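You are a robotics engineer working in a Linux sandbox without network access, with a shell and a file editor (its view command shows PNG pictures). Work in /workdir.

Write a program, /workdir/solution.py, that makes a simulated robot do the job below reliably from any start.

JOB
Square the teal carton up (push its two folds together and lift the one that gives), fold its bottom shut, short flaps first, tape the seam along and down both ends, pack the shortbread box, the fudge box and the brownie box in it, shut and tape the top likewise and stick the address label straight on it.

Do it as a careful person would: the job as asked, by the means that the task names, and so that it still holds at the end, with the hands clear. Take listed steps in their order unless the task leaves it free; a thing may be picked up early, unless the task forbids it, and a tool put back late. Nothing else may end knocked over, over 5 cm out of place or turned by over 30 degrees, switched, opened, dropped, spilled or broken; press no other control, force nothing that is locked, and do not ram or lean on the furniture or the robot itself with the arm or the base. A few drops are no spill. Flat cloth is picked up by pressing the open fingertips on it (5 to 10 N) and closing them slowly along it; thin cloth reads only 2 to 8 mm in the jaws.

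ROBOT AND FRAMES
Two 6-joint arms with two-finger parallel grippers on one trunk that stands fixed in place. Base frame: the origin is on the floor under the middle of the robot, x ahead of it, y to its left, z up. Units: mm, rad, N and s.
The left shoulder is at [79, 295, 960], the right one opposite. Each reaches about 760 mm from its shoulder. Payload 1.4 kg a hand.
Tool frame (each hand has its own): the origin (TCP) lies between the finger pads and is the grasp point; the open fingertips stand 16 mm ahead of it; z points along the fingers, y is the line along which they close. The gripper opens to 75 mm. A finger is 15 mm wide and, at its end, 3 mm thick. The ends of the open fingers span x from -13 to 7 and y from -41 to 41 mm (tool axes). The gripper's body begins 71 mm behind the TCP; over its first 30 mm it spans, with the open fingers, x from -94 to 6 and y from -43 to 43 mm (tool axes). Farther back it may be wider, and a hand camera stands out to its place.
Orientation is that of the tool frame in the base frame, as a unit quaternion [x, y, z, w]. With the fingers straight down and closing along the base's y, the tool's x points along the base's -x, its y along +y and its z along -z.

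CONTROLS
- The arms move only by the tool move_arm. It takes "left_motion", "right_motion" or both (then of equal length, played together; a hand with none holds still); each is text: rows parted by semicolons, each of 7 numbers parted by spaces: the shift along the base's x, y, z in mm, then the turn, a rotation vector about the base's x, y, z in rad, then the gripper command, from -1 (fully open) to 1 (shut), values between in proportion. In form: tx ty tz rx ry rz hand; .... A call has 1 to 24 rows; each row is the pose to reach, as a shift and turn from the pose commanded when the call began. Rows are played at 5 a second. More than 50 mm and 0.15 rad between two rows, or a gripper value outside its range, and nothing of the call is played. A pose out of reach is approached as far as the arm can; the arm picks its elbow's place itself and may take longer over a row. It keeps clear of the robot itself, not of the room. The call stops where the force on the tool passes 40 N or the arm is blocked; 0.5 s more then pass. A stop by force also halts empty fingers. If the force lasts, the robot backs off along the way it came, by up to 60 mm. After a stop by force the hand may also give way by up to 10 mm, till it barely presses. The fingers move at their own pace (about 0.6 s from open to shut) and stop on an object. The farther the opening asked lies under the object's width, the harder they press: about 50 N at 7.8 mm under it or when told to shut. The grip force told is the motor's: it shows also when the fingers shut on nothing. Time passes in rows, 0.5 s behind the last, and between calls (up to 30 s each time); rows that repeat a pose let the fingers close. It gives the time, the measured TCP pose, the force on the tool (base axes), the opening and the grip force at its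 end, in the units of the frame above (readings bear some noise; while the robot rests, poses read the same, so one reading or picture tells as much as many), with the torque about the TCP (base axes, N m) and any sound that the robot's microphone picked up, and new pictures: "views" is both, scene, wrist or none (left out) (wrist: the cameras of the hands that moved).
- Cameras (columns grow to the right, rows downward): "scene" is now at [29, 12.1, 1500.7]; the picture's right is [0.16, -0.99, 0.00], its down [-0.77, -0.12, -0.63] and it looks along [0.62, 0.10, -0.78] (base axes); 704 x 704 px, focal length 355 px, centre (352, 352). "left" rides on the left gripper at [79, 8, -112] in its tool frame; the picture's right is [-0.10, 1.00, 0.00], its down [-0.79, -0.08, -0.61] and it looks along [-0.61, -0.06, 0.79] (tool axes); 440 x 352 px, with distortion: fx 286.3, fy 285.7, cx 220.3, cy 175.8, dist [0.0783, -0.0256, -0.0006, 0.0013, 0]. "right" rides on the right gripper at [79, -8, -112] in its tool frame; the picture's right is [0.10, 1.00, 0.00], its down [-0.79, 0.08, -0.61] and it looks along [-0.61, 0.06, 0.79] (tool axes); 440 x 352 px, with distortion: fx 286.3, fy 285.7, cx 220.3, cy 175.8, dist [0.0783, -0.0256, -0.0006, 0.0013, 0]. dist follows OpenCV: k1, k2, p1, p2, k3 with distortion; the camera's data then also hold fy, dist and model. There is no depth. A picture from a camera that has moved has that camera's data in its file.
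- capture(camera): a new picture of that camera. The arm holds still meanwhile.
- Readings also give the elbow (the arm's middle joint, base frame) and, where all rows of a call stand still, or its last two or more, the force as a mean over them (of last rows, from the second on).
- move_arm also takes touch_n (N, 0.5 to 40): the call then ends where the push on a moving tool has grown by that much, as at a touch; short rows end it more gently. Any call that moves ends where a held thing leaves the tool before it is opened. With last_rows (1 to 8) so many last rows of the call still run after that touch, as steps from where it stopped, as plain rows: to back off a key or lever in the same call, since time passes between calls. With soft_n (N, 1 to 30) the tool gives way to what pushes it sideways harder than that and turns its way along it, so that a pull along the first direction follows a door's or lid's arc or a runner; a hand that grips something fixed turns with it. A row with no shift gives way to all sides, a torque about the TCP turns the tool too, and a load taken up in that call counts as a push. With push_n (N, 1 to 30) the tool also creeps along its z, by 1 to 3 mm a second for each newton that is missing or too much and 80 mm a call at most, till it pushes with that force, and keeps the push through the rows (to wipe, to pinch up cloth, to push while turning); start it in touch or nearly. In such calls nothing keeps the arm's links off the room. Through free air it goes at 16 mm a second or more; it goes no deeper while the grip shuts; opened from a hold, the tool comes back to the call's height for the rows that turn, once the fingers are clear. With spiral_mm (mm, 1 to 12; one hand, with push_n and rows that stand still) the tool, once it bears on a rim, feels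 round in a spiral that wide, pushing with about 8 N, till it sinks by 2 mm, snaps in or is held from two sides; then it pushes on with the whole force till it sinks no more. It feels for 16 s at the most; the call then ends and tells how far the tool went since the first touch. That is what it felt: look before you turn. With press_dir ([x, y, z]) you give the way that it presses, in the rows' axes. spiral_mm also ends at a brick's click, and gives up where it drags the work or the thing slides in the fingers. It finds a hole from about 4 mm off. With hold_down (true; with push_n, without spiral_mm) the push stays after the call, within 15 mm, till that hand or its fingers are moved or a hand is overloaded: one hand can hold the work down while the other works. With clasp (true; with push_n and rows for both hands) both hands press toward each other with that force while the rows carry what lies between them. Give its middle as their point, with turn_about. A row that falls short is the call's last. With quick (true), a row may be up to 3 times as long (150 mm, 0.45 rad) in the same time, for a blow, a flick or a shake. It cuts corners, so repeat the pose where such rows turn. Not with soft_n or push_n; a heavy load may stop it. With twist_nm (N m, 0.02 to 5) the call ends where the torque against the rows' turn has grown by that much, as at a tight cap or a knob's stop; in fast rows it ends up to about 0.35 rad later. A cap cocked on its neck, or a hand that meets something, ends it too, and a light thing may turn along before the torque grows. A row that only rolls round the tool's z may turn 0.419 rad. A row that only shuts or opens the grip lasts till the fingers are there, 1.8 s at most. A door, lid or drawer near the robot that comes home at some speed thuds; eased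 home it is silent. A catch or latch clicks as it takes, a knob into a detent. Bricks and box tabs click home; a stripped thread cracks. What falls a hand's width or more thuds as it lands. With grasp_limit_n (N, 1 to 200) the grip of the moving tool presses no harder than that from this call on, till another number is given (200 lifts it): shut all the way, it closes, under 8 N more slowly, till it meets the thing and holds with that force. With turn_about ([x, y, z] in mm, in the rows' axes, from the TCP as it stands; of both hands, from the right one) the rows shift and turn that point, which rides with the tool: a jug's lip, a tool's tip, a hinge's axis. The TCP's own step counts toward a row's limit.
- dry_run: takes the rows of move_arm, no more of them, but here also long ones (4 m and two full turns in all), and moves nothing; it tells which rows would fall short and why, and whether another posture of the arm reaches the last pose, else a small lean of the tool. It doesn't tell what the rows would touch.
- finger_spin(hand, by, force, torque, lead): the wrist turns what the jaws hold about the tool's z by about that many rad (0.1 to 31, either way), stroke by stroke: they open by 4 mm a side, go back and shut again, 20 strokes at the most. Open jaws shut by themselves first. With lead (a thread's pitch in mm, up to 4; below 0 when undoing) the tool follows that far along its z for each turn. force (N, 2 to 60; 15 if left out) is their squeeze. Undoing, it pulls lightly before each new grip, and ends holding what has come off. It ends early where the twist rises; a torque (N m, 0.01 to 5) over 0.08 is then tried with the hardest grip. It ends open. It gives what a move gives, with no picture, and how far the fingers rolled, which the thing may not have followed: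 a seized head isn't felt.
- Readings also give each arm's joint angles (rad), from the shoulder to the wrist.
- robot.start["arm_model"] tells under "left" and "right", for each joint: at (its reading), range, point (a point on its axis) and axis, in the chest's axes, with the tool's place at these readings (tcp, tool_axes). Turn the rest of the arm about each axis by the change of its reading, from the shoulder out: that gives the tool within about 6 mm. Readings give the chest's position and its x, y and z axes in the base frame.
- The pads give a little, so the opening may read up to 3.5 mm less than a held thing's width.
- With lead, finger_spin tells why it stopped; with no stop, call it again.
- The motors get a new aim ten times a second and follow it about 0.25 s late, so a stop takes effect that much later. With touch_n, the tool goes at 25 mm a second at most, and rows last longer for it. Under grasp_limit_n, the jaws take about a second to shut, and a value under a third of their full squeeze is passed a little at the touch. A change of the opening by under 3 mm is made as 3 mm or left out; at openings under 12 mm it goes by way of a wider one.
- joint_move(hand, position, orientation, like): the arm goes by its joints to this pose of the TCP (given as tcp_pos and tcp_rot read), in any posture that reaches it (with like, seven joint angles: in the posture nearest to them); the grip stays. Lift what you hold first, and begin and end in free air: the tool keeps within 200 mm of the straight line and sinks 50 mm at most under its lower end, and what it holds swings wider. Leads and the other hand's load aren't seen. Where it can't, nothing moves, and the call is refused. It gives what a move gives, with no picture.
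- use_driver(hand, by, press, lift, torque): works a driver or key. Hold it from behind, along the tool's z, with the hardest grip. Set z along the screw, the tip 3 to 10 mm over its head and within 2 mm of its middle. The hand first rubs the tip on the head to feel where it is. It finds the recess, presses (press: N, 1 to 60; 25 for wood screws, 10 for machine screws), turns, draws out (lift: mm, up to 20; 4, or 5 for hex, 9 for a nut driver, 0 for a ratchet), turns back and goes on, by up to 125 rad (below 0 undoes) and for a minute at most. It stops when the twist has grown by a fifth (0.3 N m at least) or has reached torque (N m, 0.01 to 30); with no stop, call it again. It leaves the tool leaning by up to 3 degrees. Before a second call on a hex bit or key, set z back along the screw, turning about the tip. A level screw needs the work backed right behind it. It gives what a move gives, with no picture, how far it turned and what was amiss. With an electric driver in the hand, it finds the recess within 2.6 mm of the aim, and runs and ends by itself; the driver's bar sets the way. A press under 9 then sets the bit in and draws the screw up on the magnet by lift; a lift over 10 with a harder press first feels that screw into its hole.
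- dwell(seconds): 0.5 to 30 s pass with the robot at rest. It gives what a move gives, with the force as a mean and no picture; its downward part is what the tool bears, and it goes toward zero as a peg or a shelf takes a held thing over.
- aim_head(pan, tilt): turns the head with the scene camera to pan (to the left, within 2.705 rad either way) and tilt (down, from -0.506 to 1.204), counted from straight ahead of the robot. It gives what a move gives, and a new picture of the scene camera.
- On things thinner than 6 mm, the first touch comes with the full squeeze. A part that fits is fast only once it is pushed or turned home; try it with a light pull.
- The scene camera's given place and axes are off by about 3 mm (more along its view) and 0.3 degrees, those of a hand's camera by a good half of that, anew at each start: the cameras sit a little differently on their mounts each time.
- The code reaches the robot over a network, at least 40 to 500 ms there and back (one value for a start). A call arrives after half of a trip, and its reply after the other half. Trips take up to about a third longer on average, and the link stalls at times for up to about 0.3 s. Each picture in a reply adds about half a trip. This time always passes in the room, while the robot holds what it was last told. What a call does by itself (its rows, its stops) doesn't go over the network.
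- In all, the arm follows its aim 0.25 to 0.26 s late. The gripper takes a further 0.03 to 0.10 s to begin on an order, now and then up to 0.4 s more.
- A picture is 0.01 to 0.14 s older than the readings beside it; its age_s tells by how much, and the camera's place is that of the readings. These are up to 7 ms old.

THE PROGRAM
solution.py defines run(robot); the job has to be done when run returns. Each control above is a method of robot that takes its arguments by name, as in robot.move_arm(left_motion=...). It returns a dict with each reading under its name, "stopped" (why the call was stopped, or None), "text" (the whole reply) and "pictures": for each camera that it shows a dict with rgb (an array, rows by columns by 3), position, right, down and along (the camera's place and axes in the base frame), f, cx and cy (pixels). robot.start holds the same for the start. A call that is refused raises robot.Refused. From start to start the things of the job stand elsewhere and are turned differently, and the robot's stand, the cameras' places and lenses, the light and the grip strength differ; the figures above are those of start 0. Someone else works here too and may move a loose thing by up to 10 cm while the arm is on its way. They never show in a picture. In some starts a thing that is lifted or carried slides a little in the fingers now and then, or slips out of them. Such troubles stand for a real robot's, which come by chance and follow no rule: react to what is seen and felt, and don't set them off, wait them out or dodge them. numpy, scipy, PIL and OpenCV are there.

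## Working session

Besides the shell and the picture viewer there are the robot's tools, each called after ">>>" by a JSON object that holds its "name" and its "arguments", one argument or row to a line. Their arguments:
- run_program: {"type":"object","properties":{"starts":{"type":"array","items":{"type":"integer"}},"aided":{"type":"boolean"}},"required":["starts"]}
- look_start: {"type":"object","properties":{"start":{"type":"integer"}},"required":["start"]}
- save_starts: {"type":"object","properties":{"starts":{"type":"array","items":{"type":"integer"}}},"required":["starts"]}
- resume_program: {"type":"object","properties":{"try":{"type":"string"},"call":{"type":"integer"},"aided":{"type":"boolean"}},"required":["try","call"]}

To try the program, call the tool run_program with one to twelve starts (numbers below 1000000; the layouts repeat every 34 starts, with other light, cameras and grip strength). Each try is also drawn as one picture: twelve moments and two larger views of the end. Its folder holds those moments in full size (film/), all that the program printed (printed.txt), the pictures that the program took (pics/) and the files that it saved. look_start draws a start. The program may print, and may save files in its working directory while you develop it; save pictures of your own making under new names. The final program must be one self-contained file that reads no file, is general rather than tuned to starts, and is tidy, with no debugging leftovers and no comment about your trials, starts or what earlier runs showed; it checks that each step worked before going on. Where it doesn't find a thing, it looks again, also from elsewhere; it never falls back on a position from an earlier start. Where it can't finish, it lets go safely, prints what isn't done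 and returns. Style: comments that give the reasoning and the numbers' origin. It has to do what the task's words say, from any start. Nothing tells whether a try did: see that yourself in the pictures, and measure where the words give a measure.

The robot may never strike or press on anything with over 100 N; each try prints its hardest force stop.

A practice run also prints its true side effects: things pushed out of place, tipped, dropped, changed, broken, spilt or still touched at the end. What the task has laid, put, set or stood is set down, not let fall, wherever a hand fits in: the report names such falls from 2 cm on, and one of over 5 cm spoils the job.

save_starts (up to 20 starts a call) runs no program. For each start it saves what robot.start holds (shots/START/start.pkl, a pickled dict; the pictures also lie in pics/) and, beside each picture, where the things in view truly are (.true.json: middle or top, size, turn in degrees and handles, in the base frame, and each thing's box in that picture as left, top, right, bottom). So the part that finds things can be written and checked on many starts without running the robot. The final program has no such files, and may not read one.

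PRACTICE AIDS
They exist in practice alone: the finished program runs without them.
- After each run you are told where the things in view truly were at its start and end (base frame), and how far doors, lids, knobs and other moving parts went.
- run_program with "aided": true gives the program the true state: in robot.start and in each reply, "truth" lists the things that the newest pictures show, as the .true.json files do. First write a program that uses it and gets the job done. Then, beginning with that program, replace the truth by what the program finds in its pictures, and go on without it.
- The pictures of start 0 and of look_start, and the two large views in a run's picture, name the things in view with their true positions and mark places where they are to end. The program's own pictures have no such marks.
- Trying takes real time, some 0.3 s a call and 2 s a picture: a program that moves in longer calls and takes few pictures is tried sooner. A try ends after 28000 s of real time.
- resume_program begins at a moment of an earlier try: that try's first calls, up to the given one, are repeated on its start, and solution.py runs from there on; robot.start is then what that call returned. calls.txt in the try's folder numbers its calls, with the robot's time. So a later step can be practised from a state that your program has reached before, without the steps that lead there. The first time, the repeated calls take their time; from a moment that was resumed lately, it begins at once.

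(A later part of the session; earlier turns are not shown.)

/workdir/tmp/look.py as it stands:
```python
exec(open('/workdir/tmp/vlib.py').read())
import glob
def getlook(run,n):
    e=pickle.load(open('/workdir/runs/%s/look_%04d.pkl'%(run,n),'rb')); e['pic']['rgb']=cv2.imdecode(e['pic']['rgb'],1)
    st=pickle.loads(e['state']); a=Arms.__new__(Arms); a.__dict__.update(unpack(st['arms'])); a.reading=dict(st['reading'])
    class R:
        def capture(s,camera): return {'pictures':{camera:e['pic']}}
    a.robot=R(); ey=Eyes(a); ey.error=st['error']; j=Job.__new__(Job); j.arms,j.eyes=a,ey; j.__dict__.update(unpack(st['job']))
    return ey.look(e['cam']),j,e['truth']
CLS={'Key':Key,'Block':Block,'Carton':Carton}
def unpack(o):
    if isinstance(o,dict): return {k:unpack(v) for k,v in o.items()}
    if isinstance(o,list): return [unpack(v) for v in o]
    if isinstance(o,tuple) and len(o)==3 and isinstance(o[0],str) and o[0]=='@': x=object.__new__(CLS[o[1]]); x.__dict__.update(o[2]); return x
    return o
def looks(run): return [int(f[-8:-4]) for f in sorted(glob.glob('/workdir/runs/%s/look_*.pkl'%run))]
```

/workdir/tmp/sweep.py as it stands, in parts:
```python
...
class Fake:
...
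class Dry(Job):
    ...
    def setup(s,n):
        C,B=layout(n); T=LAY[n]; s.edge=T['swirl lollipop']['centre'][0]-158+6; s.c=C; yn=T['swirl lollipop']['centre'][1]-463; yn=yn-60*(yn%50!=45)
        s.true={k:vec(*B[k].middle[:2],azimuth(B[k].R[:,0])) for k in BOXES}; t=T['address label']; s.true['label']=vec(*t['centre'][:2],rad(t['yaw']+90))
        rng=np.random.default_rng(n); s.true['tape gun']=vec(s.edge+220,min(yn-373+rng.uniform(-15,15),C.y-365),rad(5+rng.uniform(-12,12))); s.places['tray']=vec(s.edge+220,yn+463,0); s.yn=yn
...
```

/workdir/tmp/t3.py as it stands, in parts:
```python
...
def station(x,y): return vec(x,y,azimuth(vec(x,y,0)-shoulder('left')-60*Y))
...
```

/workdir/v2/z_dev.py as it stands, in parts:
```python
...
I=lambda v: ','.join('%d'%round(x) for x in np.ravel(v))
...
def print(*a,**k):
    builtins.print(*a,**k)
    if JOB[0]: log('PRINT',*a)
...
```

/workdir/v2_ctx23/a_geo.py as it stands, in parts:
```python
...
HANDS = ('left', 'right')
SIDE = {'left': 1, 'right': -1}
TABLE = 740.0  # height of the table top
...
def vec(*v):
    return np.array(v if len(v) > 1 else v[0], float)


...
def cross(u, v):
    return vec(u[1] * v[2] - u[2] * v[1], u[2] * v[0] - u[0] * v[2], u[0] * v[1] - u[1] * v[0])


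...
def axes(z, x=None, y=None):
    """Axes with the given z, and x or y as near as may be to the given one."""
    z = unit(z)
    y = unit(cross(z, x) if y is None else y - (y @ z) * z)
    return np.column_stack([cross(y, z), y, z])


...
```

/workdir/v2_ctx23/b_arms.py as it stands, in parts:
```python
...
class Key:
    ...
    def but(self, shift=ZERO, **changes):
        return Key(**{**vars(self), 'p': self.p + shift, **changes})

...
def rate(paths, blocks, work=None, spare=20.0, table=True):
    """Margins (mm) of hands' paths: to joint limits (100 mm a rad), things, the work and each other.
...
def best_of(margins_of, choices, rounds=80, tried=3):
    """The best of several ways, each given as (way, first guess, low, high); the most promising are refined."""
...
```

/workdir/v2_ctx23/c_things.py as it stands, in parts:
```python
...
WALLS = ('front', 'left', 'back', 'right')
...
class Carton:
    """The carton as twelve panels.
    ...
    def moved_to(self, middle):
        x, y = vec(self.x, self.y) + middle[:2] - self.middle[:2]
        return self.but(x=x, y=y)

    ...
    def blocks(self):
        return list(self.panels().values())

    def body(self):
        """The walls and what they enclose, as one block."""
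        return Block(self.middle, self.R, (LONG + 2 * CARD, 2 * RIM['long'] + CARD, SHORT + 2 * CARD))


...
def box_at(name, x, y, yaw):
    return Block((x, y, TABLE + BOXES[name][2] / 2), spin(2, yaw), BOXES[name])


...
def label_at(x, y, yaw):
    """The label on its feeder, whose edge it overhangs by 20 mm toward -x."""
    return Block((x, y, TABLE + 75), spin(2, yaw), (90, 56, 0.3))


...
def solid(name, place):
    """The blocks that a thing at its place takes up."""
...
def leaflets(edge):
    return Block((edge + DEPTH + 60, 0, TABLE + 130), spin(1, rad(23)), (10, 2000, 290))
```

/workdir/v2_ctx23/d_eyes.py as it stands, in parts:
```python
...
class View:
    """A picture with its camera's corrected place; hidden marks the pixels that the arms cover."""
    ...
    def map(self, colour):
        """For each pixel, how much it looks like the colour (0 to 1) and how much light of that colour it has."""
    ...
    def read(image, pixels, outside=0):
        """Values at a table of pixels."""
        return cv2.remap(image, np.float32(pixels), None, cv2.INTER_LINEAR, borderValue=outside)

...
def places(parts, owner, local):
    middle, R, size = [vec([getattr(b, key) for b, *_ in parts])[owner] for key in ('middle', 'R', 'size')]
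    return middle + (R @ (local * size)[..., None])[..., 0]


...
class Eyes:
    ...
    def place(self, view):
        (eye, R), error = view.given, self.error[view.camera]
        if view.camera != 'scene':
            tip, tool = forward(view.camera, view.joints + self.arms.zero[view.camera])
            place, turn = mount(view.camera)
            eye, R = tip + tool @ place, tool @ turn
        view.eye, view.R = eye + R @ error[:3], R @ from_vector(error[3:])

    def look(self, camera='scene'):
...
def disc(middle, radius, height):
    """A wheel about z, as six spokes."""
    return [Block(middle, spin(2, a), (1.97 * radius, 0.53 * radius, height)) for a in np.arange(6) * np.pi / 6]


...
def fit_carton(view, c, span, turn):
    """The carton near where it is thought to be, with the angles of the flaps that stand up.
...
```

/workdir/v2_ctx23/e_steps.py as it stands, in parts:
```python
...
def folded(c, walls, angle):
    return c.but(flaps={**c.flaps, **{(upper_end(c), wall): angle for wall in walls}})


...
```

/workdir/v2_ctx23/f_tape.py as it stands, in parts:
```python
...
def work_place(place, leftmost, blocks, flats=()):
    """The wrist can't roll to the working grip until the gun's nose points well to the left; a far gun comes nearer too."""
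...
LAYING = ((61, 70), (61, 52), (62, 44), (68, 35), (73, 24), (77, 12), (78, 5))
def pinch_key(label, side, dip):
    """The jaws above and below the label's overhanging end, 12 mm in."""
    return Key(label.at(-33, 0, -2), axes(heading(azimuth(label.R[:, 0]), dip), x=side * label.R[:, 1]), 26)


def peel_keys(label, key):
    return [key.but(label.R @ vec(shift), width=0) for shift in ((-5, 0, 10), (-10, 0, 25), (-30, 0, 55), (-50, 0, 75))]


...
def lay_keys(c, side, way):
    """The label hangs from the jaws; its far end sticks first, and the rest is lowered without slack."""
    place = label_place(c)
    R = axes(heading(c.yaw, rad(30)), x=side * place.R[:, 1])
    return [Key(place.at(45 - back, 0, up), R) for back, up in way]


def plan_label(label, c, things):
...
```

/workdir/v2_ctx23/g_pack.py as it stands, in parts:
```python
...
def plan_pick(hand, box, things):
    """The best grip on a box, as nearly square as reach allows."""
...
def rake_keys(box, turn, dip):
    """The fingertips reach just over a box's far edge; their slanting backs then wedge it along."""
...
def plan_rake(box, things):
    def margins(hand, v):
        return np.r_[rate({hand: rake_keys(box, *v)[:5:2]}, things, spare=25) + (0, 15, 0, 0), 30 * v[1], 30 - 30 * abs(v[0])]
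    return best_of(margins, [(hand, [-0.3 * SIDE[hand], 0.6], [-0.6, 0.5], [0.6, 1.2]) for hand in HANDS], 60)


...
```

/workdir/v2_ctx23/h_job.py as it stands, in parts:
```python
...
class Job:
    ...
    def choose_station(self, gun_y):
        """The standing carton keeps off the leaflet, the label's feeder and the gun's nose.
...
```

View /workdir/tmp/s.png

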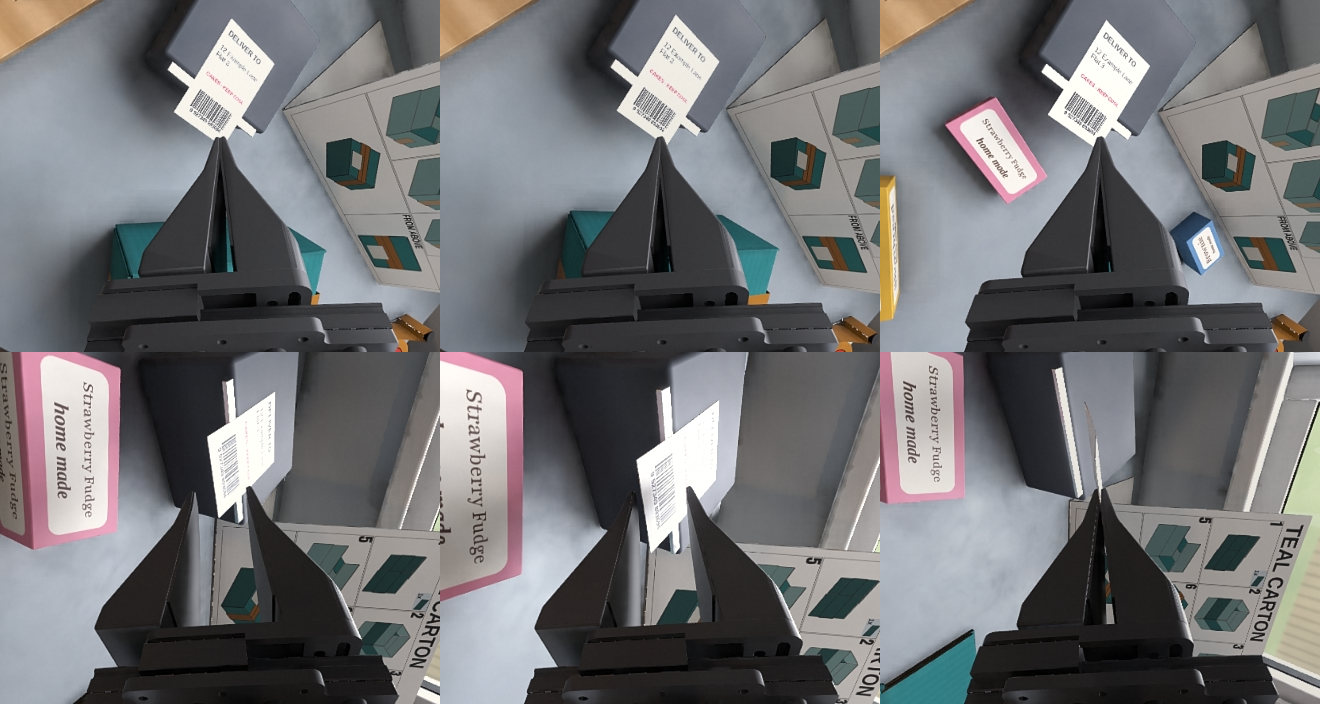

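```bash
cd /workdir; cat > tmp/q1.py <<'E'
exec(open('/workdir/tmp/look.py').read())
import json
v,job,T=getlook('128_start303',90)
print(job.places, job.station, job.edge)
from PIL import Image
def load(f):
    d=json.load(open(f+'.json')); d['rgb']=np.array(Image.open(f+'.png').convert('RGB')); return d
pic=load('runs/127_start303/pics/656_scene')
view=View(pic,vec(pic['position']),axes(vec(pic['along']),x=vec(pic['right']))); view.camera='scene'; view.given=(view.eye,view.R); job.eyes.place(view)
c=folded(Carton(0,0,job.station[2],3,np.pi/2,{(e,w):np.pi/2 for e in (1,-1) for w in WALLS}),WALLS,np.pi/2).moved_to(job.station)
c,s=fit_carton(view,c,100,0.5); print(c.middle,np.degrees(c.yaw),s)
label=label_at(*job.places['label'])
things=[leaflets(job.edge)]+solid('tray',job.places['tray'])+solid('label',job.places['label'])[:1]
r=plan_label(label,c,things); print(r)
for side in (1,-1):
  for dip in (0.25,0.42,0.55):
    key=pinch_key(label,side,dip)
    print(side,dip,rate({'left': [key.but(-40 * key.R[:, 2]), key, peel_keys(label, key)[-1]]}, things + [c.body()], spare=30).round(),rate({'left': lay_keys(c, side, LAYING[::6])}, things, lambda i: [c.body()], 30).round())
E
OMP_NUM_THREADS=1 python3 tmp/q1.py; python3 - <<'E'
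from PIL import Image
im=Image.new('RGB',(1408,704)); im.paste(Image.open('/workdir/runs/127_start303/pics/656_scene.png'),(0,0)); im.paste(Image.open('/workdir/runs/127_start303/film/09_1723s.png').convert('RGB').resize((704,528)),(704,0)); im.save('/workdir/tmp/s.png')
E
```

```text
{'tray': array([511.99, 258.3 ,   0.01]), 'shortbread box': array([371.22,  58.33,   0.85]), 'fudge box': array([511.54,  51.08,   1.46]), 'brownie box': array([ 652.68, -247.62,    1.48]), 'tape gun': array([ 607.74, -578.53,    0.04]), 'label': array([616.77,  52.51,   0.35])} [ 475.   -135.     -0.83] 290.0
[ 484.98 -138.66  792.25] -42.99862554079817 0.7777777777777778
(1, np.float64(0.55), array([ 63.6 , -10.92,  79.83, 125.  ,  62.15,  46.98, 121.06,  21.86, 125.  ,  22.2 ]))
1 0.25 [ 41. -45.  59. 125.] [ 62.  47. 121.  22. 125.]
1 0.42 [ 53. -23.  74. 125.] [ 62.  47. 121.  22. 125.]
1 0.55 [ 64. -11.  80. 125.] [ 62.  47. 121.  22. 125.]
-1 0.25 [  1. -23.  59. 125.] [ 45.  72. 121.  22. 125.]
-1 0.42 [-19.  -3.  74. 125.] [ 45.  72. 121.  22. 125.]
-1 0.55 [-29.   1.  80. 125.] [ 45.  72. 121.  22. 125.]
```

View /workdir/tmp/s.png

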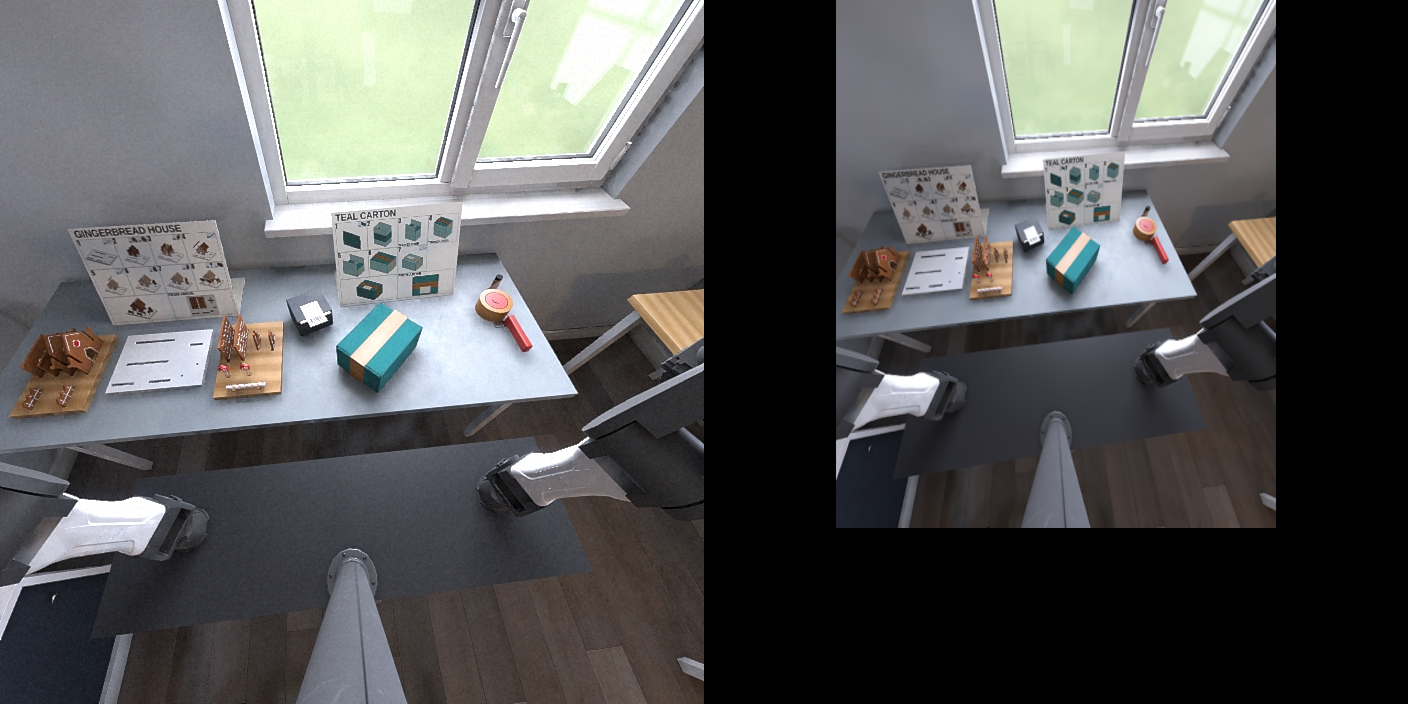

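```bash
cd /workdir; cat > tmp/q2.py <<'E'
import sys
src=open('/workdir/tmp/sweep.py').read().split("args=sys.argv")[0]
exec(src); FULL=False
for n in map(int,sys.argv[1:]):
    job=Dry(Fake(n)); job.setup(n); job.places.update(job.true); gun=job.places['tape gun']
    def gun_place(carton_y): return work_place(gun, carton_y - 290, [leaflets(job.edge)] + disc((*job.station[:2], TABLE), 150, 400), ())
    job.choose_station(-np.inf); job.choose_station(gun_place(job.station[1]-5)[1])
    label=label_at(*job.places['label']); things=[leaflets(job.edge)]+solid('tray',job.places['tray'])+solid('label',job.places['label'])[:1]
    out=[]
    for dy in (10,0,-30,-60):
        c=Carton(0,0,job.station[2],3,np.pi/2).moved_to(job.station+vec(0,dy,0))
        side,dip,m=plan_label(label,c,things); out.append('%d %.2f %d/%d'%(side,dip,m[:4].min(),m[4:9].min()))
    print(n,I(job.station*(1,1,57.3)),I(job.places['label']*(1,1,57.3)),' | '.join(out),flush=True)
E
export OMP_NUM_THREADS=1; (python3 tmp/q2.py $(seq 0 16) > tmp/o1.txt &  python3 tmp/q2.py $(seq 17 33) > tmp/o2.txt; wait); cat tmp/o1.txt tmp/o2.txt
```

```text
0 491,-130,-46 687,233,-25 1 0.55 4/21 | 1 0.55 4/21 | 1 0.55 4/21 | 1 0.55 4/21
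1 475,-135,-47 589,118,-4 1 0.54 12/21 | 1 0.54 12/21 | 1 0.54 12/21 | 1 0.54 12/21
2 475,-135,-47 516,233,1 1 0.54 12/21 | 1 0.54 12/21 | 1 0.54 12/21 | 1 0.54 12/21
3 452,-187,-52 493,45,0 1 0.38 14/21 | 1 0.38 14/21 | 1 0.38 14/21 | 1 0.38 14/21
4 475,-130,-47 566,211,1 1 0.48 12/21 | 1 0.48 12/21 | 1 0.48 12/21 | 1 0.48 12/21
5 491,-135,-46 649,80,-20 1 0.54 12/21 | 1 0.54 12/21 | 1 0.54 12/21 | 1 0.54 12/21
6 475,-135,-47 593,95,0 -1 0.50 12/21 | -1 0.43 13/21 | 1 0.38 14/21 | 1 0.38 14/21
7 475,-135,-47 593,45,0 -1 0.53 12/21 | -1 0.53 12/21 | -1 0.52 12/21 | -1 0.29 15/21
8 491,-135,-46 643,95,0 -1 0.51 12/21 | -1 0.48 13/21 | 1 0.38 14/21 | 1 0.38 14/21
9 452,-176,-51 493,145,0 1 0.39 14/21 | 1 0.39 14/21 | 1 0.39 14/21 | 1 0.39 14/21
10 475,-135,-47 556,82,3 -1 0.42 12/21 | -1 0.29 15/21 | 1 0.40 13/21 | 1 0.38 14/21
11 452,-176,-51 509,215,9 1 0.39 14/21 | 1 0.39 14/21 | 1 0.39 14/21 | 1 0.39 14/21
12 491,-190,-50 539,20,-12 1 0.38 14/21 | 1 0.38 14/21 | 1 0.38 14/21 | 1 0.38 14/21
13 452,-187,-52 493,45,0 1 0.38 14/21 | 1 0.38 14/21 | 1 0.38 14/21 | 1 0.38 14/21
14 475,-135,-47 543,95,0 -1 0.34 14/21 | 1 0.38 14/21 | 1 0.38 14/21 | 1 0.38 14/21
15 491,-135,-46 660,118,-14 1 0.54 12/21 | 1 0.54 12/21 | 1 0.54 12/21 | 1 0.54 12/21
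16 475,-156,-49 528,56,3 -1 0.26 15/21 | -1 0.26 15/21 | 1 0.38 14/21 | 1 0.38 14/21
17 475,-135,-47 530,109,-9 1 0.41 13/21 | 1 0.41 13/21 | 1 0.41 13/21 | 1 0.41 13/21
18 475,-135,-47 557,159,10 1 0.38 14/21 | 1 0.38 14/21 | 1 0.38 14/21 | 1 0.38 14/21
19 475,-130,-47 593,195,0 1 0.40 13/21 | 1 0.40 13/21 | 1 0.40 13/21 | -1 0.41 13/21
20 452,-181,-52 505,171,-4 1 0.54 12/21 | 1 0.54 12/21 | 1 0.54 12/21 | 1 0.54 12/21
21 452,-181,-52 530,170,-1 1 0.53 12/21 | 1 0.53 12/21 | 1 0.53 12/21 | 1 0.53 12/21
22 475,-135,-47 541,118,9 -1 0.28 14/21 | 1 0.42 12/21 | 1 0.38 14/21 | 1 0.38 14/21
23 491,-135,-46 661,76,7 -1 0.44 2/21 | -1 0.42 2/21 | 1 0.47 13/21 | 1 0.47 13/21
24 475,-133,-47 593,195,0 1 0.40 13/21 | 1 0.40 13/21 | 1 0.40 13/21 | -1 0.41 13/21
25 475,-135,-47 543,95,0 -1 0.34 14/21 | 1 0.38 14/21 | 1 0.38 14/21 | 1 0.38 14/21
26 475,-130,-47 560,266,1 1 0.51 12/21 | 1 0.51 12/21 | 1 0.51 12/21 | 1 0.51 12/21
27 475,-135,-47 593,95,0 -1 0.50 12/21 | -1 0.43 13/21 | 1 0.38 14/21 | 1 0.38 14/21
28 475,-135,-47 517,82,6 -1 0.29 14/21 | 1 0.43 10/21 | 1 0.38 14/21 | 1 0.38 14/21
29 452,-181,-52 496,172,-8 1 0.54 12/21 | 1 0.54 12/21 | 1 0.54 12/21 | 1 0.54 12/21
30 491,-135,-46 670,211,6 1 0.38 14/21 | 1 0.38 14/21 | 1 0.38 14/21 | 1 0.38 14/21
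31 475,-135,-47 614,56,20 1 0.55 -13/21 | 1 0.55 -6/21 | 1 0.55 -6/21 | 1 0.55 3/21
32 475,-135,-47 587,122,4 1 0.45 8/21 | 1 0.50 12/21 | 1 0.50 12/21 | 1 0.50 12/21
33 452,-170,-51 488,247,1 1 0.52 12/21 | 1 0.52 12/21 | 1 0.52 12/21 | 1 0.52 12/21
```

```bash
cd /workdir; sed -n 215,355p v2/b_arms.py; grep -n "def press_key" -A14 v2/e_steps.py; grep -n "def plan_lay_down" -B28 -A22 v2/e_steps.py
```

```text
        balls = arm_balls(hand, q, width)
        margins += [100 * room.min(), clearance(balls, blocks + BODY)]
        if table:
            margins.append((balls[..., 2] - RADII - TABLE)[:, BEHIND >= spare].min() + 10)
        if work:
            margins.append(min(clearance(b, work(i), spare) for i, b in enumerate(balls)) + 10)
        # The robot keeps its arms apart by their commanded poses, not by the true ones.
        aimed.append((balls, balls if aim is q else arm_balls(hand, aim, width)))
        # It takes an arm for blocked that stays some 120 mm behind its command.
        margins.append(125 - norm(aimed[-1][1] - balls)[:, 0].max())
    if len(aimed) == 2:
        margins.append(min(arm_gap(a, b) for a, b in zip(*aimed)) - 15)
    return vec(margins)


def merit(margins):
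    """A soft minimum, so that every narrow margin counts and none beyond some 40 mm does."""
    return -8 * np.logaddexp.reduce(-np.append(margins, 45) / 8)


def best(margins_of, first, low, high, rounds=250):
    """The numbers within bounds that give the widest margins, by a random climb from a first guess."""
    rng = np.random.default_rng(0)
    low, high = vec(low), vec(high)
    x = np.clip(vec(first), low, high)
    top = merit(margins_of(x))
    for i in range(rounds):
        if top > 33:
            break
        width = (high - low) * 0.35 * 0.15 ** (i / rounds) * (rng.random(len(x)) < max(0.4, 1.5 / len(x)))
        trial = np.clip(x + width * rng.standard_normal(len(x)), low, high)
        value = merit(margins_of(trial)) if width.any() else top
        if value > top:
            x, top = trial, value
    return x, margins_of(x)


def best_of(margins_of, choices, rounds=80, tried=3):
    """The best of several ways, each given as (way, first guess, low, high); the most promising are refined."""
    choices = sorted(choices, key=lambda choice: -merit(margins_of(choice[0], vec(choice[1]))))
    found = []
    for way, *bounds in choices[:tried]:
        found.append((way, *best(lambda v: margins_of(way, v), *bounds, rounds)))
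        if merit(found[-1][2]) > 25:
            break
    return max(found, key=lambda plan: merit(plan[2]))


def route(hand, start, goal, blocks, held=None, other=None):
    """Joint angles along a clear way from one key to another, or None.

    held are balls (tool axes: x, y, z, radius) of what the hand carries, other the balls of the other arm.
    """
    (q0, q1), _, _ = solve(hand, [start, goal])
    radii = RADII if held is None else np.r_[RADII, held[:, 3]]

    def gaps(q):
        balls = arm_balls(hand, q, np.full(len(q), max(start.width, goal.width)))
        if held is not None:
            p, R = forward(hand, q)
            balls = np.concatenate([balls, p[:, None] + held[:, :3] @ R.transpose(0, 2, 1)], 1)
        d = [balls[..., 2] - TABLE] + [b.distance(balls) for b in blocks + BODY]
        if other is not None:
            d.append((cdist(balls.reshape(-1, 3), other) - RADII).min(1).reshape(len(q), -1) - 15)
        return (np.min(d, 0) - radii).min(1), balls

    def through(vias):
        stops = [q0] + vias + [q1]
        counts = [2 + int(abs((b - a) * (550, 550, 400, 300, 250, 200)).max() / 25) for a, b in zip(stops, stops[1:])]
        q = np.vstack([q0] + [np.linspace(a, b, n)[1:] for a, b, n in zip(stops, stops[1:], counts)])
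        gap, balls = gaps(q)
        gone = np.r_[0, np.cumsum(norm(np.diff(balls, axis=0)).max(1))]
        # Near its two ends the way may be as narrow as they are.
        spare = gap - np.minimum(30, np.minimum(gap[0] + 0.15 * gone, gap[-1] + 0.15 * (gone[-1] - gone)) - 3)
        return spare.min(), q, gone, vias, spare.argmin(), np.searchsorted(np.cumsum(vec(counts) - 1), spare.argmin())

    def near(key, shift):
        q, room = inverse(hand, key.p + shift, key.R)
        return [q] if room > 0.03 else []

    def varied(q, spread, lift):
        q = q + rng.normal(0, spread, 6) - rng.uniform(0, lift) * vec(0, 1, 0, 0, 0, 0)
        return np.clip(q, np.maximum(RANGE[:, 0] + 0.1, (-9, -9, 0.6, -9, -9, -9)), RANGE[:, 1] - 0.1)

    rng = np.random.default_rng(1)
    tries = [[]] + [near(start, h * Z) + near(goal, h * Z) for h in (60, 130)]
    tries += [near(start, -h * start.R[:, 2]) + near(goal, -h * goal.R[:, 2]) for h in (50, 100)]
    found = None
    for i in range(400):
        if i < len(tries):
            vias = tries[i]
        elif i < 70:
            ends = [near(k, rng.normal(0, 35, 3) + rng.uniform(0, 90) * Z - rng.uniform(0, 70) * k.R[:, 2]) for k in (start, goal)]
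            vias = ends[0] + [varied((q0 + q1) / 2, 0.25, 0.6)] * (rng.random() < 0.6) + ends[1]
        else:  # the best way so far is bent where it is narrowest
            _, q, _, vias, narrowest, leg = found
            size = rng.uniform(0.03, 0.25)
            vias = vias[:leg] + [varied(q[narrowest], size, size)] + vias[leg:]
            if len(vias) > 1 and rng.random() < len(vias) / 6:
                del vias[rng.choice([k for k in (leg - 1, leg + 1) if 0 <= k < len(vias)])]
        way = through(vias)
        if found is None or way[0] > found[0]:
            found = way
        if found[0] >= -i / 40:
            break
    return found[1:3] if found[0] > -14 else None


def travel(arms, blocks, held=None, step=42.0, **goals):
    """Take hands through free air to their goals: together where they keep apart, else one by one."""
    held = held or {}

    def balls(hand, key):
        return arm_balls(hand, solve(hand, [key])[0], vec([key.width]))[0]

    def keys(hand, way, count=None):
        q, gone = way
        count = count or 1 + int(gone[-1] / step)
        parts = np.arange(1, count + 1) / count
        p, R = forward(hand, np.column_stack([np.interp(parts * gone[-1], gone, j) for j in q.T]))
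        return [arms.goal[hand].towards(goals[hand], f).but(p=a, R=b) for f, a, b in zip(parts, p, R)]

    if len(goals) == 2:
        ways = {h: route(h, arms.goal[h], goals[h], blocks, held.get(h)) for h in HANDS}
        if all(ways.values()) and not held:
            count = 1 + int(max(w[1][-1] for w in ways.values()) / step)
            paths = {h: keys(h, ways[h], count) for h in HANDS}
            gap = [arm_gap(*([balls(h, paths[h][i])] for h in HANDS)) for i in range(count)]
            if min(gap) > min(40, gap[0] - 3, gap[-1] - 3):
                return arms.move(step=49, **paths)
    for order in (list(goals), list(goals)[::-1])[:len(goals)]:
        now, ways = dict(arms.goal), {}
        for hand in order:
            other = HANDS[hand == 'left']
            ways[hand] = route(hand, now[hand], goals[hand], blocks, held.get(hand), balls(other, now[other]))
            now[hand] = goals[hand]
        if all(ways.values()) and (len(goals) == 1 or arm_gap([balls(order[0], goals[order[0]])], [balls(order[1], arms.goal[order[1]])]) > 15):
            for hand in order:
                arms.move(step=49, **{hand: keys(hand, ways[hand])})
            return None
    raise Unreachable('no clear way for the arm')
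8:def press_key(p, way, dip, width, force):
9-    """The fingertips side by side on a level surface, pressing down."""
10-    return Key(p + 7 * np.cos(dip) * Z, axes(heading(way, dip), y=heading(way + np.pi / 2)), width, -force * Z)
11-
12-
13-def plan_slide(stages, things):
14-    """Each hand presses on its own half of the flat carton: so far apart, they also turn it."""
15-    def paths(v):
16-        return {hand: [press_key(c.middle - 100 * SIDE[hand] * c.R[:, 0], way + c.yaw - stages[0].yaw, dip, 0, SLIDE_N) for c in stages]
17-                for hand, (way, dip) in zip(HANDS, v.reshape(2, 2))}
18-
19-    def margins(v):
20-        ends = {hand: keys[::4] + [k.but(45 * Z, force=ZERO) for k in keys[::4]] for hand, keys in paths(v).items()}
21-        return np.r_[rate(ends, things, spare=25, table=False), 30 * v[1::2]]
22-    v, margin = best(margins, [-0.8, 1, 0, 1], [-1.5, 0.6, -1, 0.6], [0.5, 1.5, 1.2, 1.5], 100)
179-PIVOT = vec(0, 0, -50)  # where the short walls are clasped, from their middle in the carton's own axes
180-
181-
182-def clasp_key(c, hand, pivot, v):
183-    """A corner of the shut fingertips on the short wall on the hand's own side."""
184-    turn, dip, roll = v[:3] if hand == 'left' else v[3:]
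185-    inward = SIDE[hand] * c.R[:, 0]
186-    z = heading(azimuth(inward) + turn, dip)
187-    R = axes(z, y=cross(Z, z)) @ spin(2, roll)
188-    return Key(pivot - (LONG / 2 + CARD) * inward + R @ (np.clip(inward @ R * 3, -1, 1) * (7, 3, 0)), R, 0, CLASP * inward)
189-
190-
191-def lay_down_keys(c, to, v):
192-    """Lifted between two fingertips near its front wall, the carton tilts onto its back wall by its own weight.
193-
194-    The edge on which it tilts is 180 mm from the fingertips, and hardly leaves the table. One that lies already is only moved.
195-    """
196-    start, end = [now.middle + now.R @ PIVOT for now in (c, to)]
197-    over = vec(*(end - 30 * cross(Z, to.R[:, 0]))[:2], TABLE + 196) if c.turns == 1 else end + 8 * Z
198-    stages = [(c.but(yaw=c.yaw + part * (to.yaw - c.yaw)), start + part * (over - start)) for part in np.linspace(0, 1, 5)] + [(to, end - 3 * Z)]
199-    paths = {}
200-    for hand in HANDS:
201-        keys = [clasp_key(now, hand, p, v).but(weight=0.5 * (0 < i < 5)) for i, (now, p) in enumerate(stages)]
202-        first, last = [[k.but(-gap * unit(k.force), force=ZERO) for gap in (25, 0)] for k in keys[::5]]
203-        paths[hand] = first + keys + last[::-1]
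204-    return paths
205-
206-
207:def plan_lay_down(c, to, things):
208-    # The ends of the carton sweep discs about the fingertips, which the hands keep off.
209-    def margins(_, v):
210-        keys = {h: [k[i] for i in (0, 2, 6, 7, 9)] for h, k in lay_down_keys(c, to, v).items()}
211-        middles = (keys['left'][i].p / 2 + keys['right'][i].p / 2 for i in range(5))
212-        swept = [[Block(m, spin(2, now.yaw), (LONG + 2 * CARD, 300, 300))] for m, now in zip(middles, (c, c, to, to, to))]
213-        # The fingers' ends slide on card; the back of one fingertip holds, from a slant of 35 degrees on.
214-        x, y, z = abs(vec([unit(k[1].force) @ k[1].R for k in keys.values()])).T
215-        return np.r_[rate(keys, things, swept.__getitem__, 30), 150 * x.min(), 2 * (np.degrees(np.arctan2(y, z)).min() - 33)]
216-    firsts = [[*left, -1.0, 0.45, 0.7] for left in ((0.45, 0.67, -1.27), (0, 0.8, -1.3), (-0.4, 0.7, 1.2), (0.8, 0.4, 0), (-0.5, 0.7, -1.8))]
217-    _, v, margin = best_of(margins, [(None, first, [-0.9, 0.2, -1.9, -1.4, 0.2, -1.8], [0.9, 1.1, 1.9, 0.3, 1.2, 1.8]) for first in firsts], 150)
218-    return lay_down_keys(c, to, v), margin
219-
220-
221-def upright_keys(c, to, name, v, side):
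222-    """A lying carton is taken by its upper flap, turned just above the table and stood on it.
223-
224-    A level hand would have its wrist on the robot's plate, so it begins with a part of the turn.
225-    """
226-    aside, skew, begun = v
227-    grip = grip_key(c, name, c.flaps[name], 44, aside, skew, side)
228-    corners = np.vstack([b.corners() for b in c.blocks()]) - c.middle
229-    keys = []
```

```bash
cd /workdir; cat runs/127_start302/printed.txt; cat > tmp/q3.py <<'E'
import sys
src=open('/workdir/tmp/sweep.py').read().split("args=sys.argv")[0]
exec(src); FULL=False
def rake_keys2(box, turn, dip, aside):
    k = np.argmax(abs(box.R[0, :2]))
    ahead = box.R[:, k] * np.sign(box.R[0, k])
    return [key.but(aside*cross(Z,ahead)) for key in rake_keys(box,turn,dip)]
def plan_rake2(box, things):
    def margins(hand, v):
        return np.r_[rate({hand: rake_keys2(box, *v)[:5:2]}, things, spare=25) + (0, 15, 0, 0), 30 * v[1], 30 - 30 * abs(v[0]), 35-abs(v[2])]
    return best_of(margins, [(hand, [-0.3 * SIDE[hand], 0.6,0], [-0.6, 0.5,-25], [0.6, 1.2,25]) for hand in HANDS], 60)
for n in map(int,sys.argv[1:]):
    job=Dry(Fake(n)); job.setup(n); job.places.update(job.true); name='brownie box'
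    for dx in (0,5,10):
        box=box_at(name,*job.places[name]+vec(dx,0,0)); th=job.things(name)
        r=plan_rake(box,th); r2=plan_rake2(box,th); p=[I(plan_pick(h,box,job.blocks(name))[2][:4]) for h in HANDS]
        print(n,I(job.places[name]*(1,1,57.3)),dx,r[0],r[1].round(2),I(r[2]),'|',r2[0],r2[1].round(2),I(r2[2]),p,flush=True)
E
export OMP_NUM_THREADS=1; (python3 tmp/q3.py 30 5 8 > tmp/o1.txt &  python3 tmp/q3.py 15 23 0 > tmp/o2.txt; wait); cat tmp/o1.txt tmp/o2.txt; sed -n 60,199p v2/a_geo.py
```

```text
trying again: a pose is out of the left arm's reach
trying again: a pose is out of the left arm's reach
trying again: a pose is out of the left arm's reach
stopped: a pose is out of the left arm's reach
not done: make room, square the carton up, fold the bottom, tape the bottom, turn the carton over, pack the boxes, fold the top, tape the top, put the tape gun back, stick the label on
30 702,16,-84 0 left [-0.48  0.5 ] 6,33,13,102,15,15 | left [-0.4   0.5  16.64] 18,34,13,102,15,18,18 ['-39,-17,23,125', '-87,-13,15,125']
30 702,16,-84 5 left [-0.47  0.5 ] -2,29,13,102,15,16 | left [-0.4   0.5  20.25] 13,30,13,102,15,18,15 ['-38,-21,19,125', '-95,-14,15,125']
30 702,16,-84 10 left [-0.44  0.5 ] -10,28,13,102,15,17 | left [-0.43  0.5  24.49] 9,26,13,102,15,17,11 ['-39,-23,13,125', '-103,-14,15,125']
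5 689,-85,-82 0 right [0.07 0.6 ] 30,35,29,103,18,28 | right [ 0.1   0.6  -1.76] 33,41,28,103,18,27,33 ['-58,-34,19,125', '-53,0,14,125']
5 689,-85,-82 5 right [0.11 0.59] 28,37,26,103,18,27 | right [ 0.08  0.58 -2.72] 29,37,26,103,18,28,32 ['-58,-35,20,125', '-62,0,14,125']
5 689,-85,-82 10 right [0.09 0.58] 22,33,25,103,17,27 | right [ 0.11  0.57 -0.35] 26,33,23,103,17,27,35 ['-58,-40,14,125', '-70,1,14,125']
8 710,-120,-90 0 right [0.15 0.58] 22,24,25,103,17,25 | right [ 0.09  0.56 -3.23] 28,25,22,103,17,27,32 ['-121,-25,16,125', '-47,-4,14,125']
8 710,-120,-90 5 right [0.16 0.56] 22,19,21,103,17,25 | right [ 0.08  0.54 -8.51] 26,20,20,103,16,28,26 ['-129,-26,17,125', '-55,-6,14,125']
8 710,-120,-90 10 right [0.04 0.52] 19,17,15,103,15,29 | right [ 0.12  0.53 -7.59] 23,15,17,103,16,26,27 ['-137,-26,17,125', '-63,-6,14,125']
15 705,-151,-94 0 right [0.05 0.6 ] 30,30,29,104,18,28 | right [ 0.1   0.61 -1.88] 31,29,30,104,18,27,33 ['-151,-19,17,125', '-19,-1,13,125']
15 705,-151,-94 5 right [0.11 0.59] 30,25,26,104,18,27 | right [ 0.11  0.59 -2.19] 29,25,27,104,18,27,33 ['-159,-19,17,125', '-27,-1,13,125']
15 705,-151,-94 10 right [0.14 0.58] 25,20,25,103,17,26 | right [ 0.08  0.58 -3.79] 25,21,25,104,17,28,31 ['-166,-19,18,125', '-35,-2,13,125']
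23 699,-109,-78 0 right [-0.01  0.6 ] 27,33,28,103,18,30 | right [0.01 0.59 0.95] 29,33,27,103,18,30,34 ['-68,-22,14,125', '-88,-2,15,125']
23 699,-109,-78 5 right [-0.01  0.58] 25,29,25,103,17,30 | right [0.01 0.57 0.44] 29,29,24,103,17,30,35 ['-68,-22,15,125', '-97,-2,15,125']
23 699,-109,-78 10 right [0.01 0.56] 25,24,22,103,17,30 | right [0.   0.54 0.39] 28,24,20,103,16,30,35 ['-71,-22,15,125', '-105,-2,15,125']
0 649,81,11 0 left [-0.12  0.69] 34,56,42,106,21,26 | left [-0.09  0.64  1.19] 45,57,35,106,19,27,34 ['38,20,38,125', '4,7,27,125']
0 649,81,11 5 left [-0.14  0.66] 36,51,38,105,20,26 | left [-0.11  0.64  2.38] 42,52,35,105,19,27,33 ['32,20,38,125', '-3,7,27,125']
0 649,81,11 10 left [-0.15  0.65] 34,47,36,105,20,25 | left [-0.15  0.62  1.19] 44,46,31,105,19,26,34 ['29,20,38,125', '-10,7,27,125']
    return Rotation.from_rotvec(v).as_matrix()


def to_vector(R):
    return Rotation.from_matrix(R).as_rotvec()


def axes(z, x=None, y=None):
    """Axes with the given z, and x or y as near as may be to the given one."""
    z = unit(z)
    y = unit(cross(z, x) if y is None else y - (y @ z) * z)
    return np.column_stack([cross(y, z), y, z])


def heading(azimuth, dip=0.0):
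    return vec(np.cos(azimuth) * np.cos(dip), np.sin(azimuth) * np.cos(dip), -np.sin(dip))


def azimuth(v):
    return np.arctan2(v[1], v[0])


class Block:
    """A box in space: middle, axes (columns) and full size."""

    def __init__(self, middle, R, size):
        self.middle, self.R, self.size = vec(middle), R, vec(size)

    def distance(self, points):
        d = abs((points - self.middle) @ self.R) - self.size / 2
        return norm(np.maximum(d, 0)) + np.minimum(d.max(-1), 0)

    def at(self, *local):
        return self.middle + self.R @ vec(local)

    def corners(self):
        signs = vec([[i, j, k] for i in (-1, 1) for j in (-1, 1) for k in (-1, 1)])
        return self.middle + (signs * self.size / 2) @ self.R.T

    def gap(self, other):
        """How far two upright blocks keep apart, seen from above."""
        return min(a.distance(b.corners() * (1, 1, 0) + a.middle[2] * Z).min() for a, b in ((self, other), (other, self)))

    def placed(self, origin, R):
        return Block(origin + R @ self.middle, R @ self.R, self.size)


# -------------------------------------------------------------- kinematics
# Link lengths and ranges are those of robot.start["arm_model"]. The six angles
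# used here are shoulder yaw, shoulder pitch, elbow, wrist pitch, wrist yaw, roll.

RANGE = vec([[-2.58, 3.01], [-1.535, 2.059], [0.035, 3.054], [-1.535, 1.535], [-1.535, 1.535], [-2.059, 2.059]])
UPPER, FORE = 264.0, np.hypot(245, 60)
TOOL = vec([[0, 0, 1], [0, 1, 0], [-1, 0, 0]])  # tool axes in the last link's
TIP = vec(44, 0, 182.3)  # fingertips from the wrist, in tool axes
AHEAD = 16.0  # fingertips ahead of the TCP


def shoulder(hand):
    return vec(60, 300 * SIDE[hand], 960)


def links(hand, q):
    """Origin and axes of the upper arm, forearm, pitch link and tool for joint angles q."""
    q = np.asarray(q)
    R = spin(2, q[..., 0])
    top = shoulder(hand) + 20 * R[..., 0]
    R1 = R @ spin(1, q[..., 1])
    elbow = top + UPPER * R1[..., 2]
    R2 = R1 @ spin(1, q[..., 2] - np.pi / 2)
    pitch = elbow + R2 @ vec(245, 0, 60)
    R3 = R2 @ spin(1, q[..., 3])
    wrist = pitch + 74 * R3[..., 0]
    T = R3 @ spin(2, q[..., 4]) @ spin(0, q[..., 5]) @ TOOL
    return (top, R1), (elbow, R2), (pitch, R3), (wrist + T @ TIP, T)


def forward(hand, q):
    return links(hand, q)[3]


def inverse(hand, p, R):
    """Joint angles for poses, and how far (rad) each pose keeps from the nearest limit."""
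    w = p - R @ TIP - shoulder(hand)
    yaw = np.arctan2(w[..., 1], w[..., 0])
    M = spin(2, -yaw) @ R
    wrist_yaw = np.arcsin(np.clip(M[..., 1, 2], -1, 1))
    pitch = np.arctan2(-M[..., 2, 2], M[..., 0, 2])
    out = np.hypot(w[..., 0], w[..., 1]) - 20 - 74 * np.cos(pitch)
    up = w[..., 2] + 74 * np.sin(pitch)
    d = np.maximum(np.hypot(out, up), 1)
    lift = np.arctan2(out, up) - np.arccos(np.clip((UPPER ** 2 + d * d - FORE ** 2) / (2 * UPPER * d), -1, 1))
    slope = np.arctan2(UPPER * np.cos(lift) - up, out - UPPER * np.sin(lift)) + np.arctan2(60, 245)
    M = spin(2, -wrist_yaw) @ spin(1, -pitch) @ M
    roll = np.arctan2(M[..., 2, 1], M[..., 1, 1])
    q = np.stack([yaw, lift, wrap(slope - lift) + np.pi / 2, wrap(pitch - slope), wrist_yaw, roll], -1)
    room = np.minimum(q - RANGE[:, 0], RANGE[:, 1] - q).min(-1)
    return q, np.minimum(room, (UPPER + FORE - 2 - d) / 60)


def jacobian(hand, q):
    """Fingertip motion (m, rad) for each radian of each joint."""
    (top, R1), (elbow, _), (pitch, R3), (tip, T) = links(hand, q)
    wrist = tip - T @ TIP
    axis = np.stack([Z + 0 * tip] + [R1[..., 1]] * 3 + [R3[..., 2], T[..., 2]], -2)
    through = np.stack([shoulder(hand) + 0 * tip, top, elbow, pitch, wrist, wrist], -2)
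    return np.concatenate([np.cross(axis, (tip[..., None, :] - through) / 1000), axis], -1)


def hand_shape():
    """Balls that cover the shut hand (tool axes, from the fingertips): x, y, z, radius, jaw."""
    balls = []
    # The finger is a wedge: upright on the camera's side, sloping on the other, thickening upward.
    for back, x0 in ((0, -8), (10, -15), (22, -25), (38, -40), (58, -62), (70, -92)):
        for x in np.linspace(x0, 6, 2 + int((6 - x0) / 25)):
            balls += [(x, s * (3 + back * 0.29), -back, 0, s) for s in (-1, 1)]
    balls += [(x, y, -86, 12, 0) for x in np.linspace(-87, -3, 6) for y in (-34, -12, 12, 34) if x in (-87, -3) or abs(y) > 30]
    balls += [(-44, 0, z, 32, 0) for z in (-120, -150, -182)]
    balls += [(x, 0, -132, 8, 0) for x in (0, 20, 40, 60)] + [(85, y, -134, 17, 0) for y in (-8, 8)]  # camera
    return vec(balls)


HAND_BALLS = hand_shape()
FORE_BALLS = vec([[245, 0, 60, 50], [185, 0, 60, 42], [125, 0, 55, 42], [65, 0, 40, 56], [0, 0, 10, 85]])
PITCH_BALLS = vec([[81, 0, 72, 33], [51, 0, 70, 32], [74, 0, 45, 32], [66, 0, 2, 33], [24, 0, 30, 33]])
RADII = np.r_[HAND_BALLS[:, 3], FORE_BALLS[:, 3], PITCH_BALLS[:, 3]]
# How far each ball lies from the fingertips: the first centimetres are meant to touch the work.
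BEHIND = np.r_[-HAND_BALLS[:, 2], np.full(10, 200.0)]


def arm_balls(hand, q, width):
    """Centres of the balls that cover hand, wrist and forearm, for rows of joint angles."""
    _, (elbow, R2), (pitch, R3), (tip, T) = links(hand, q)
    local = HAND_BALLS[:, :3] + np.multiply.outer(np.multiply.outer(width / 2, HAND_BALLS[:, 4]), Y)
    parts = (tip, T, local), (elbow, R2, FORE_BALLS[:, :3]), (pitch, R3, PITCH_BALLS[:, :3])
    return np.concatenate([p[:, None] + b @ R.transpose(0, 2, 1) for p, R, b in parts], 1)


def arm_gap(left, right):
    return min((cdist(a, b) - RADII - RADII[:, None]).min() for a, b in zip(left, right))
```

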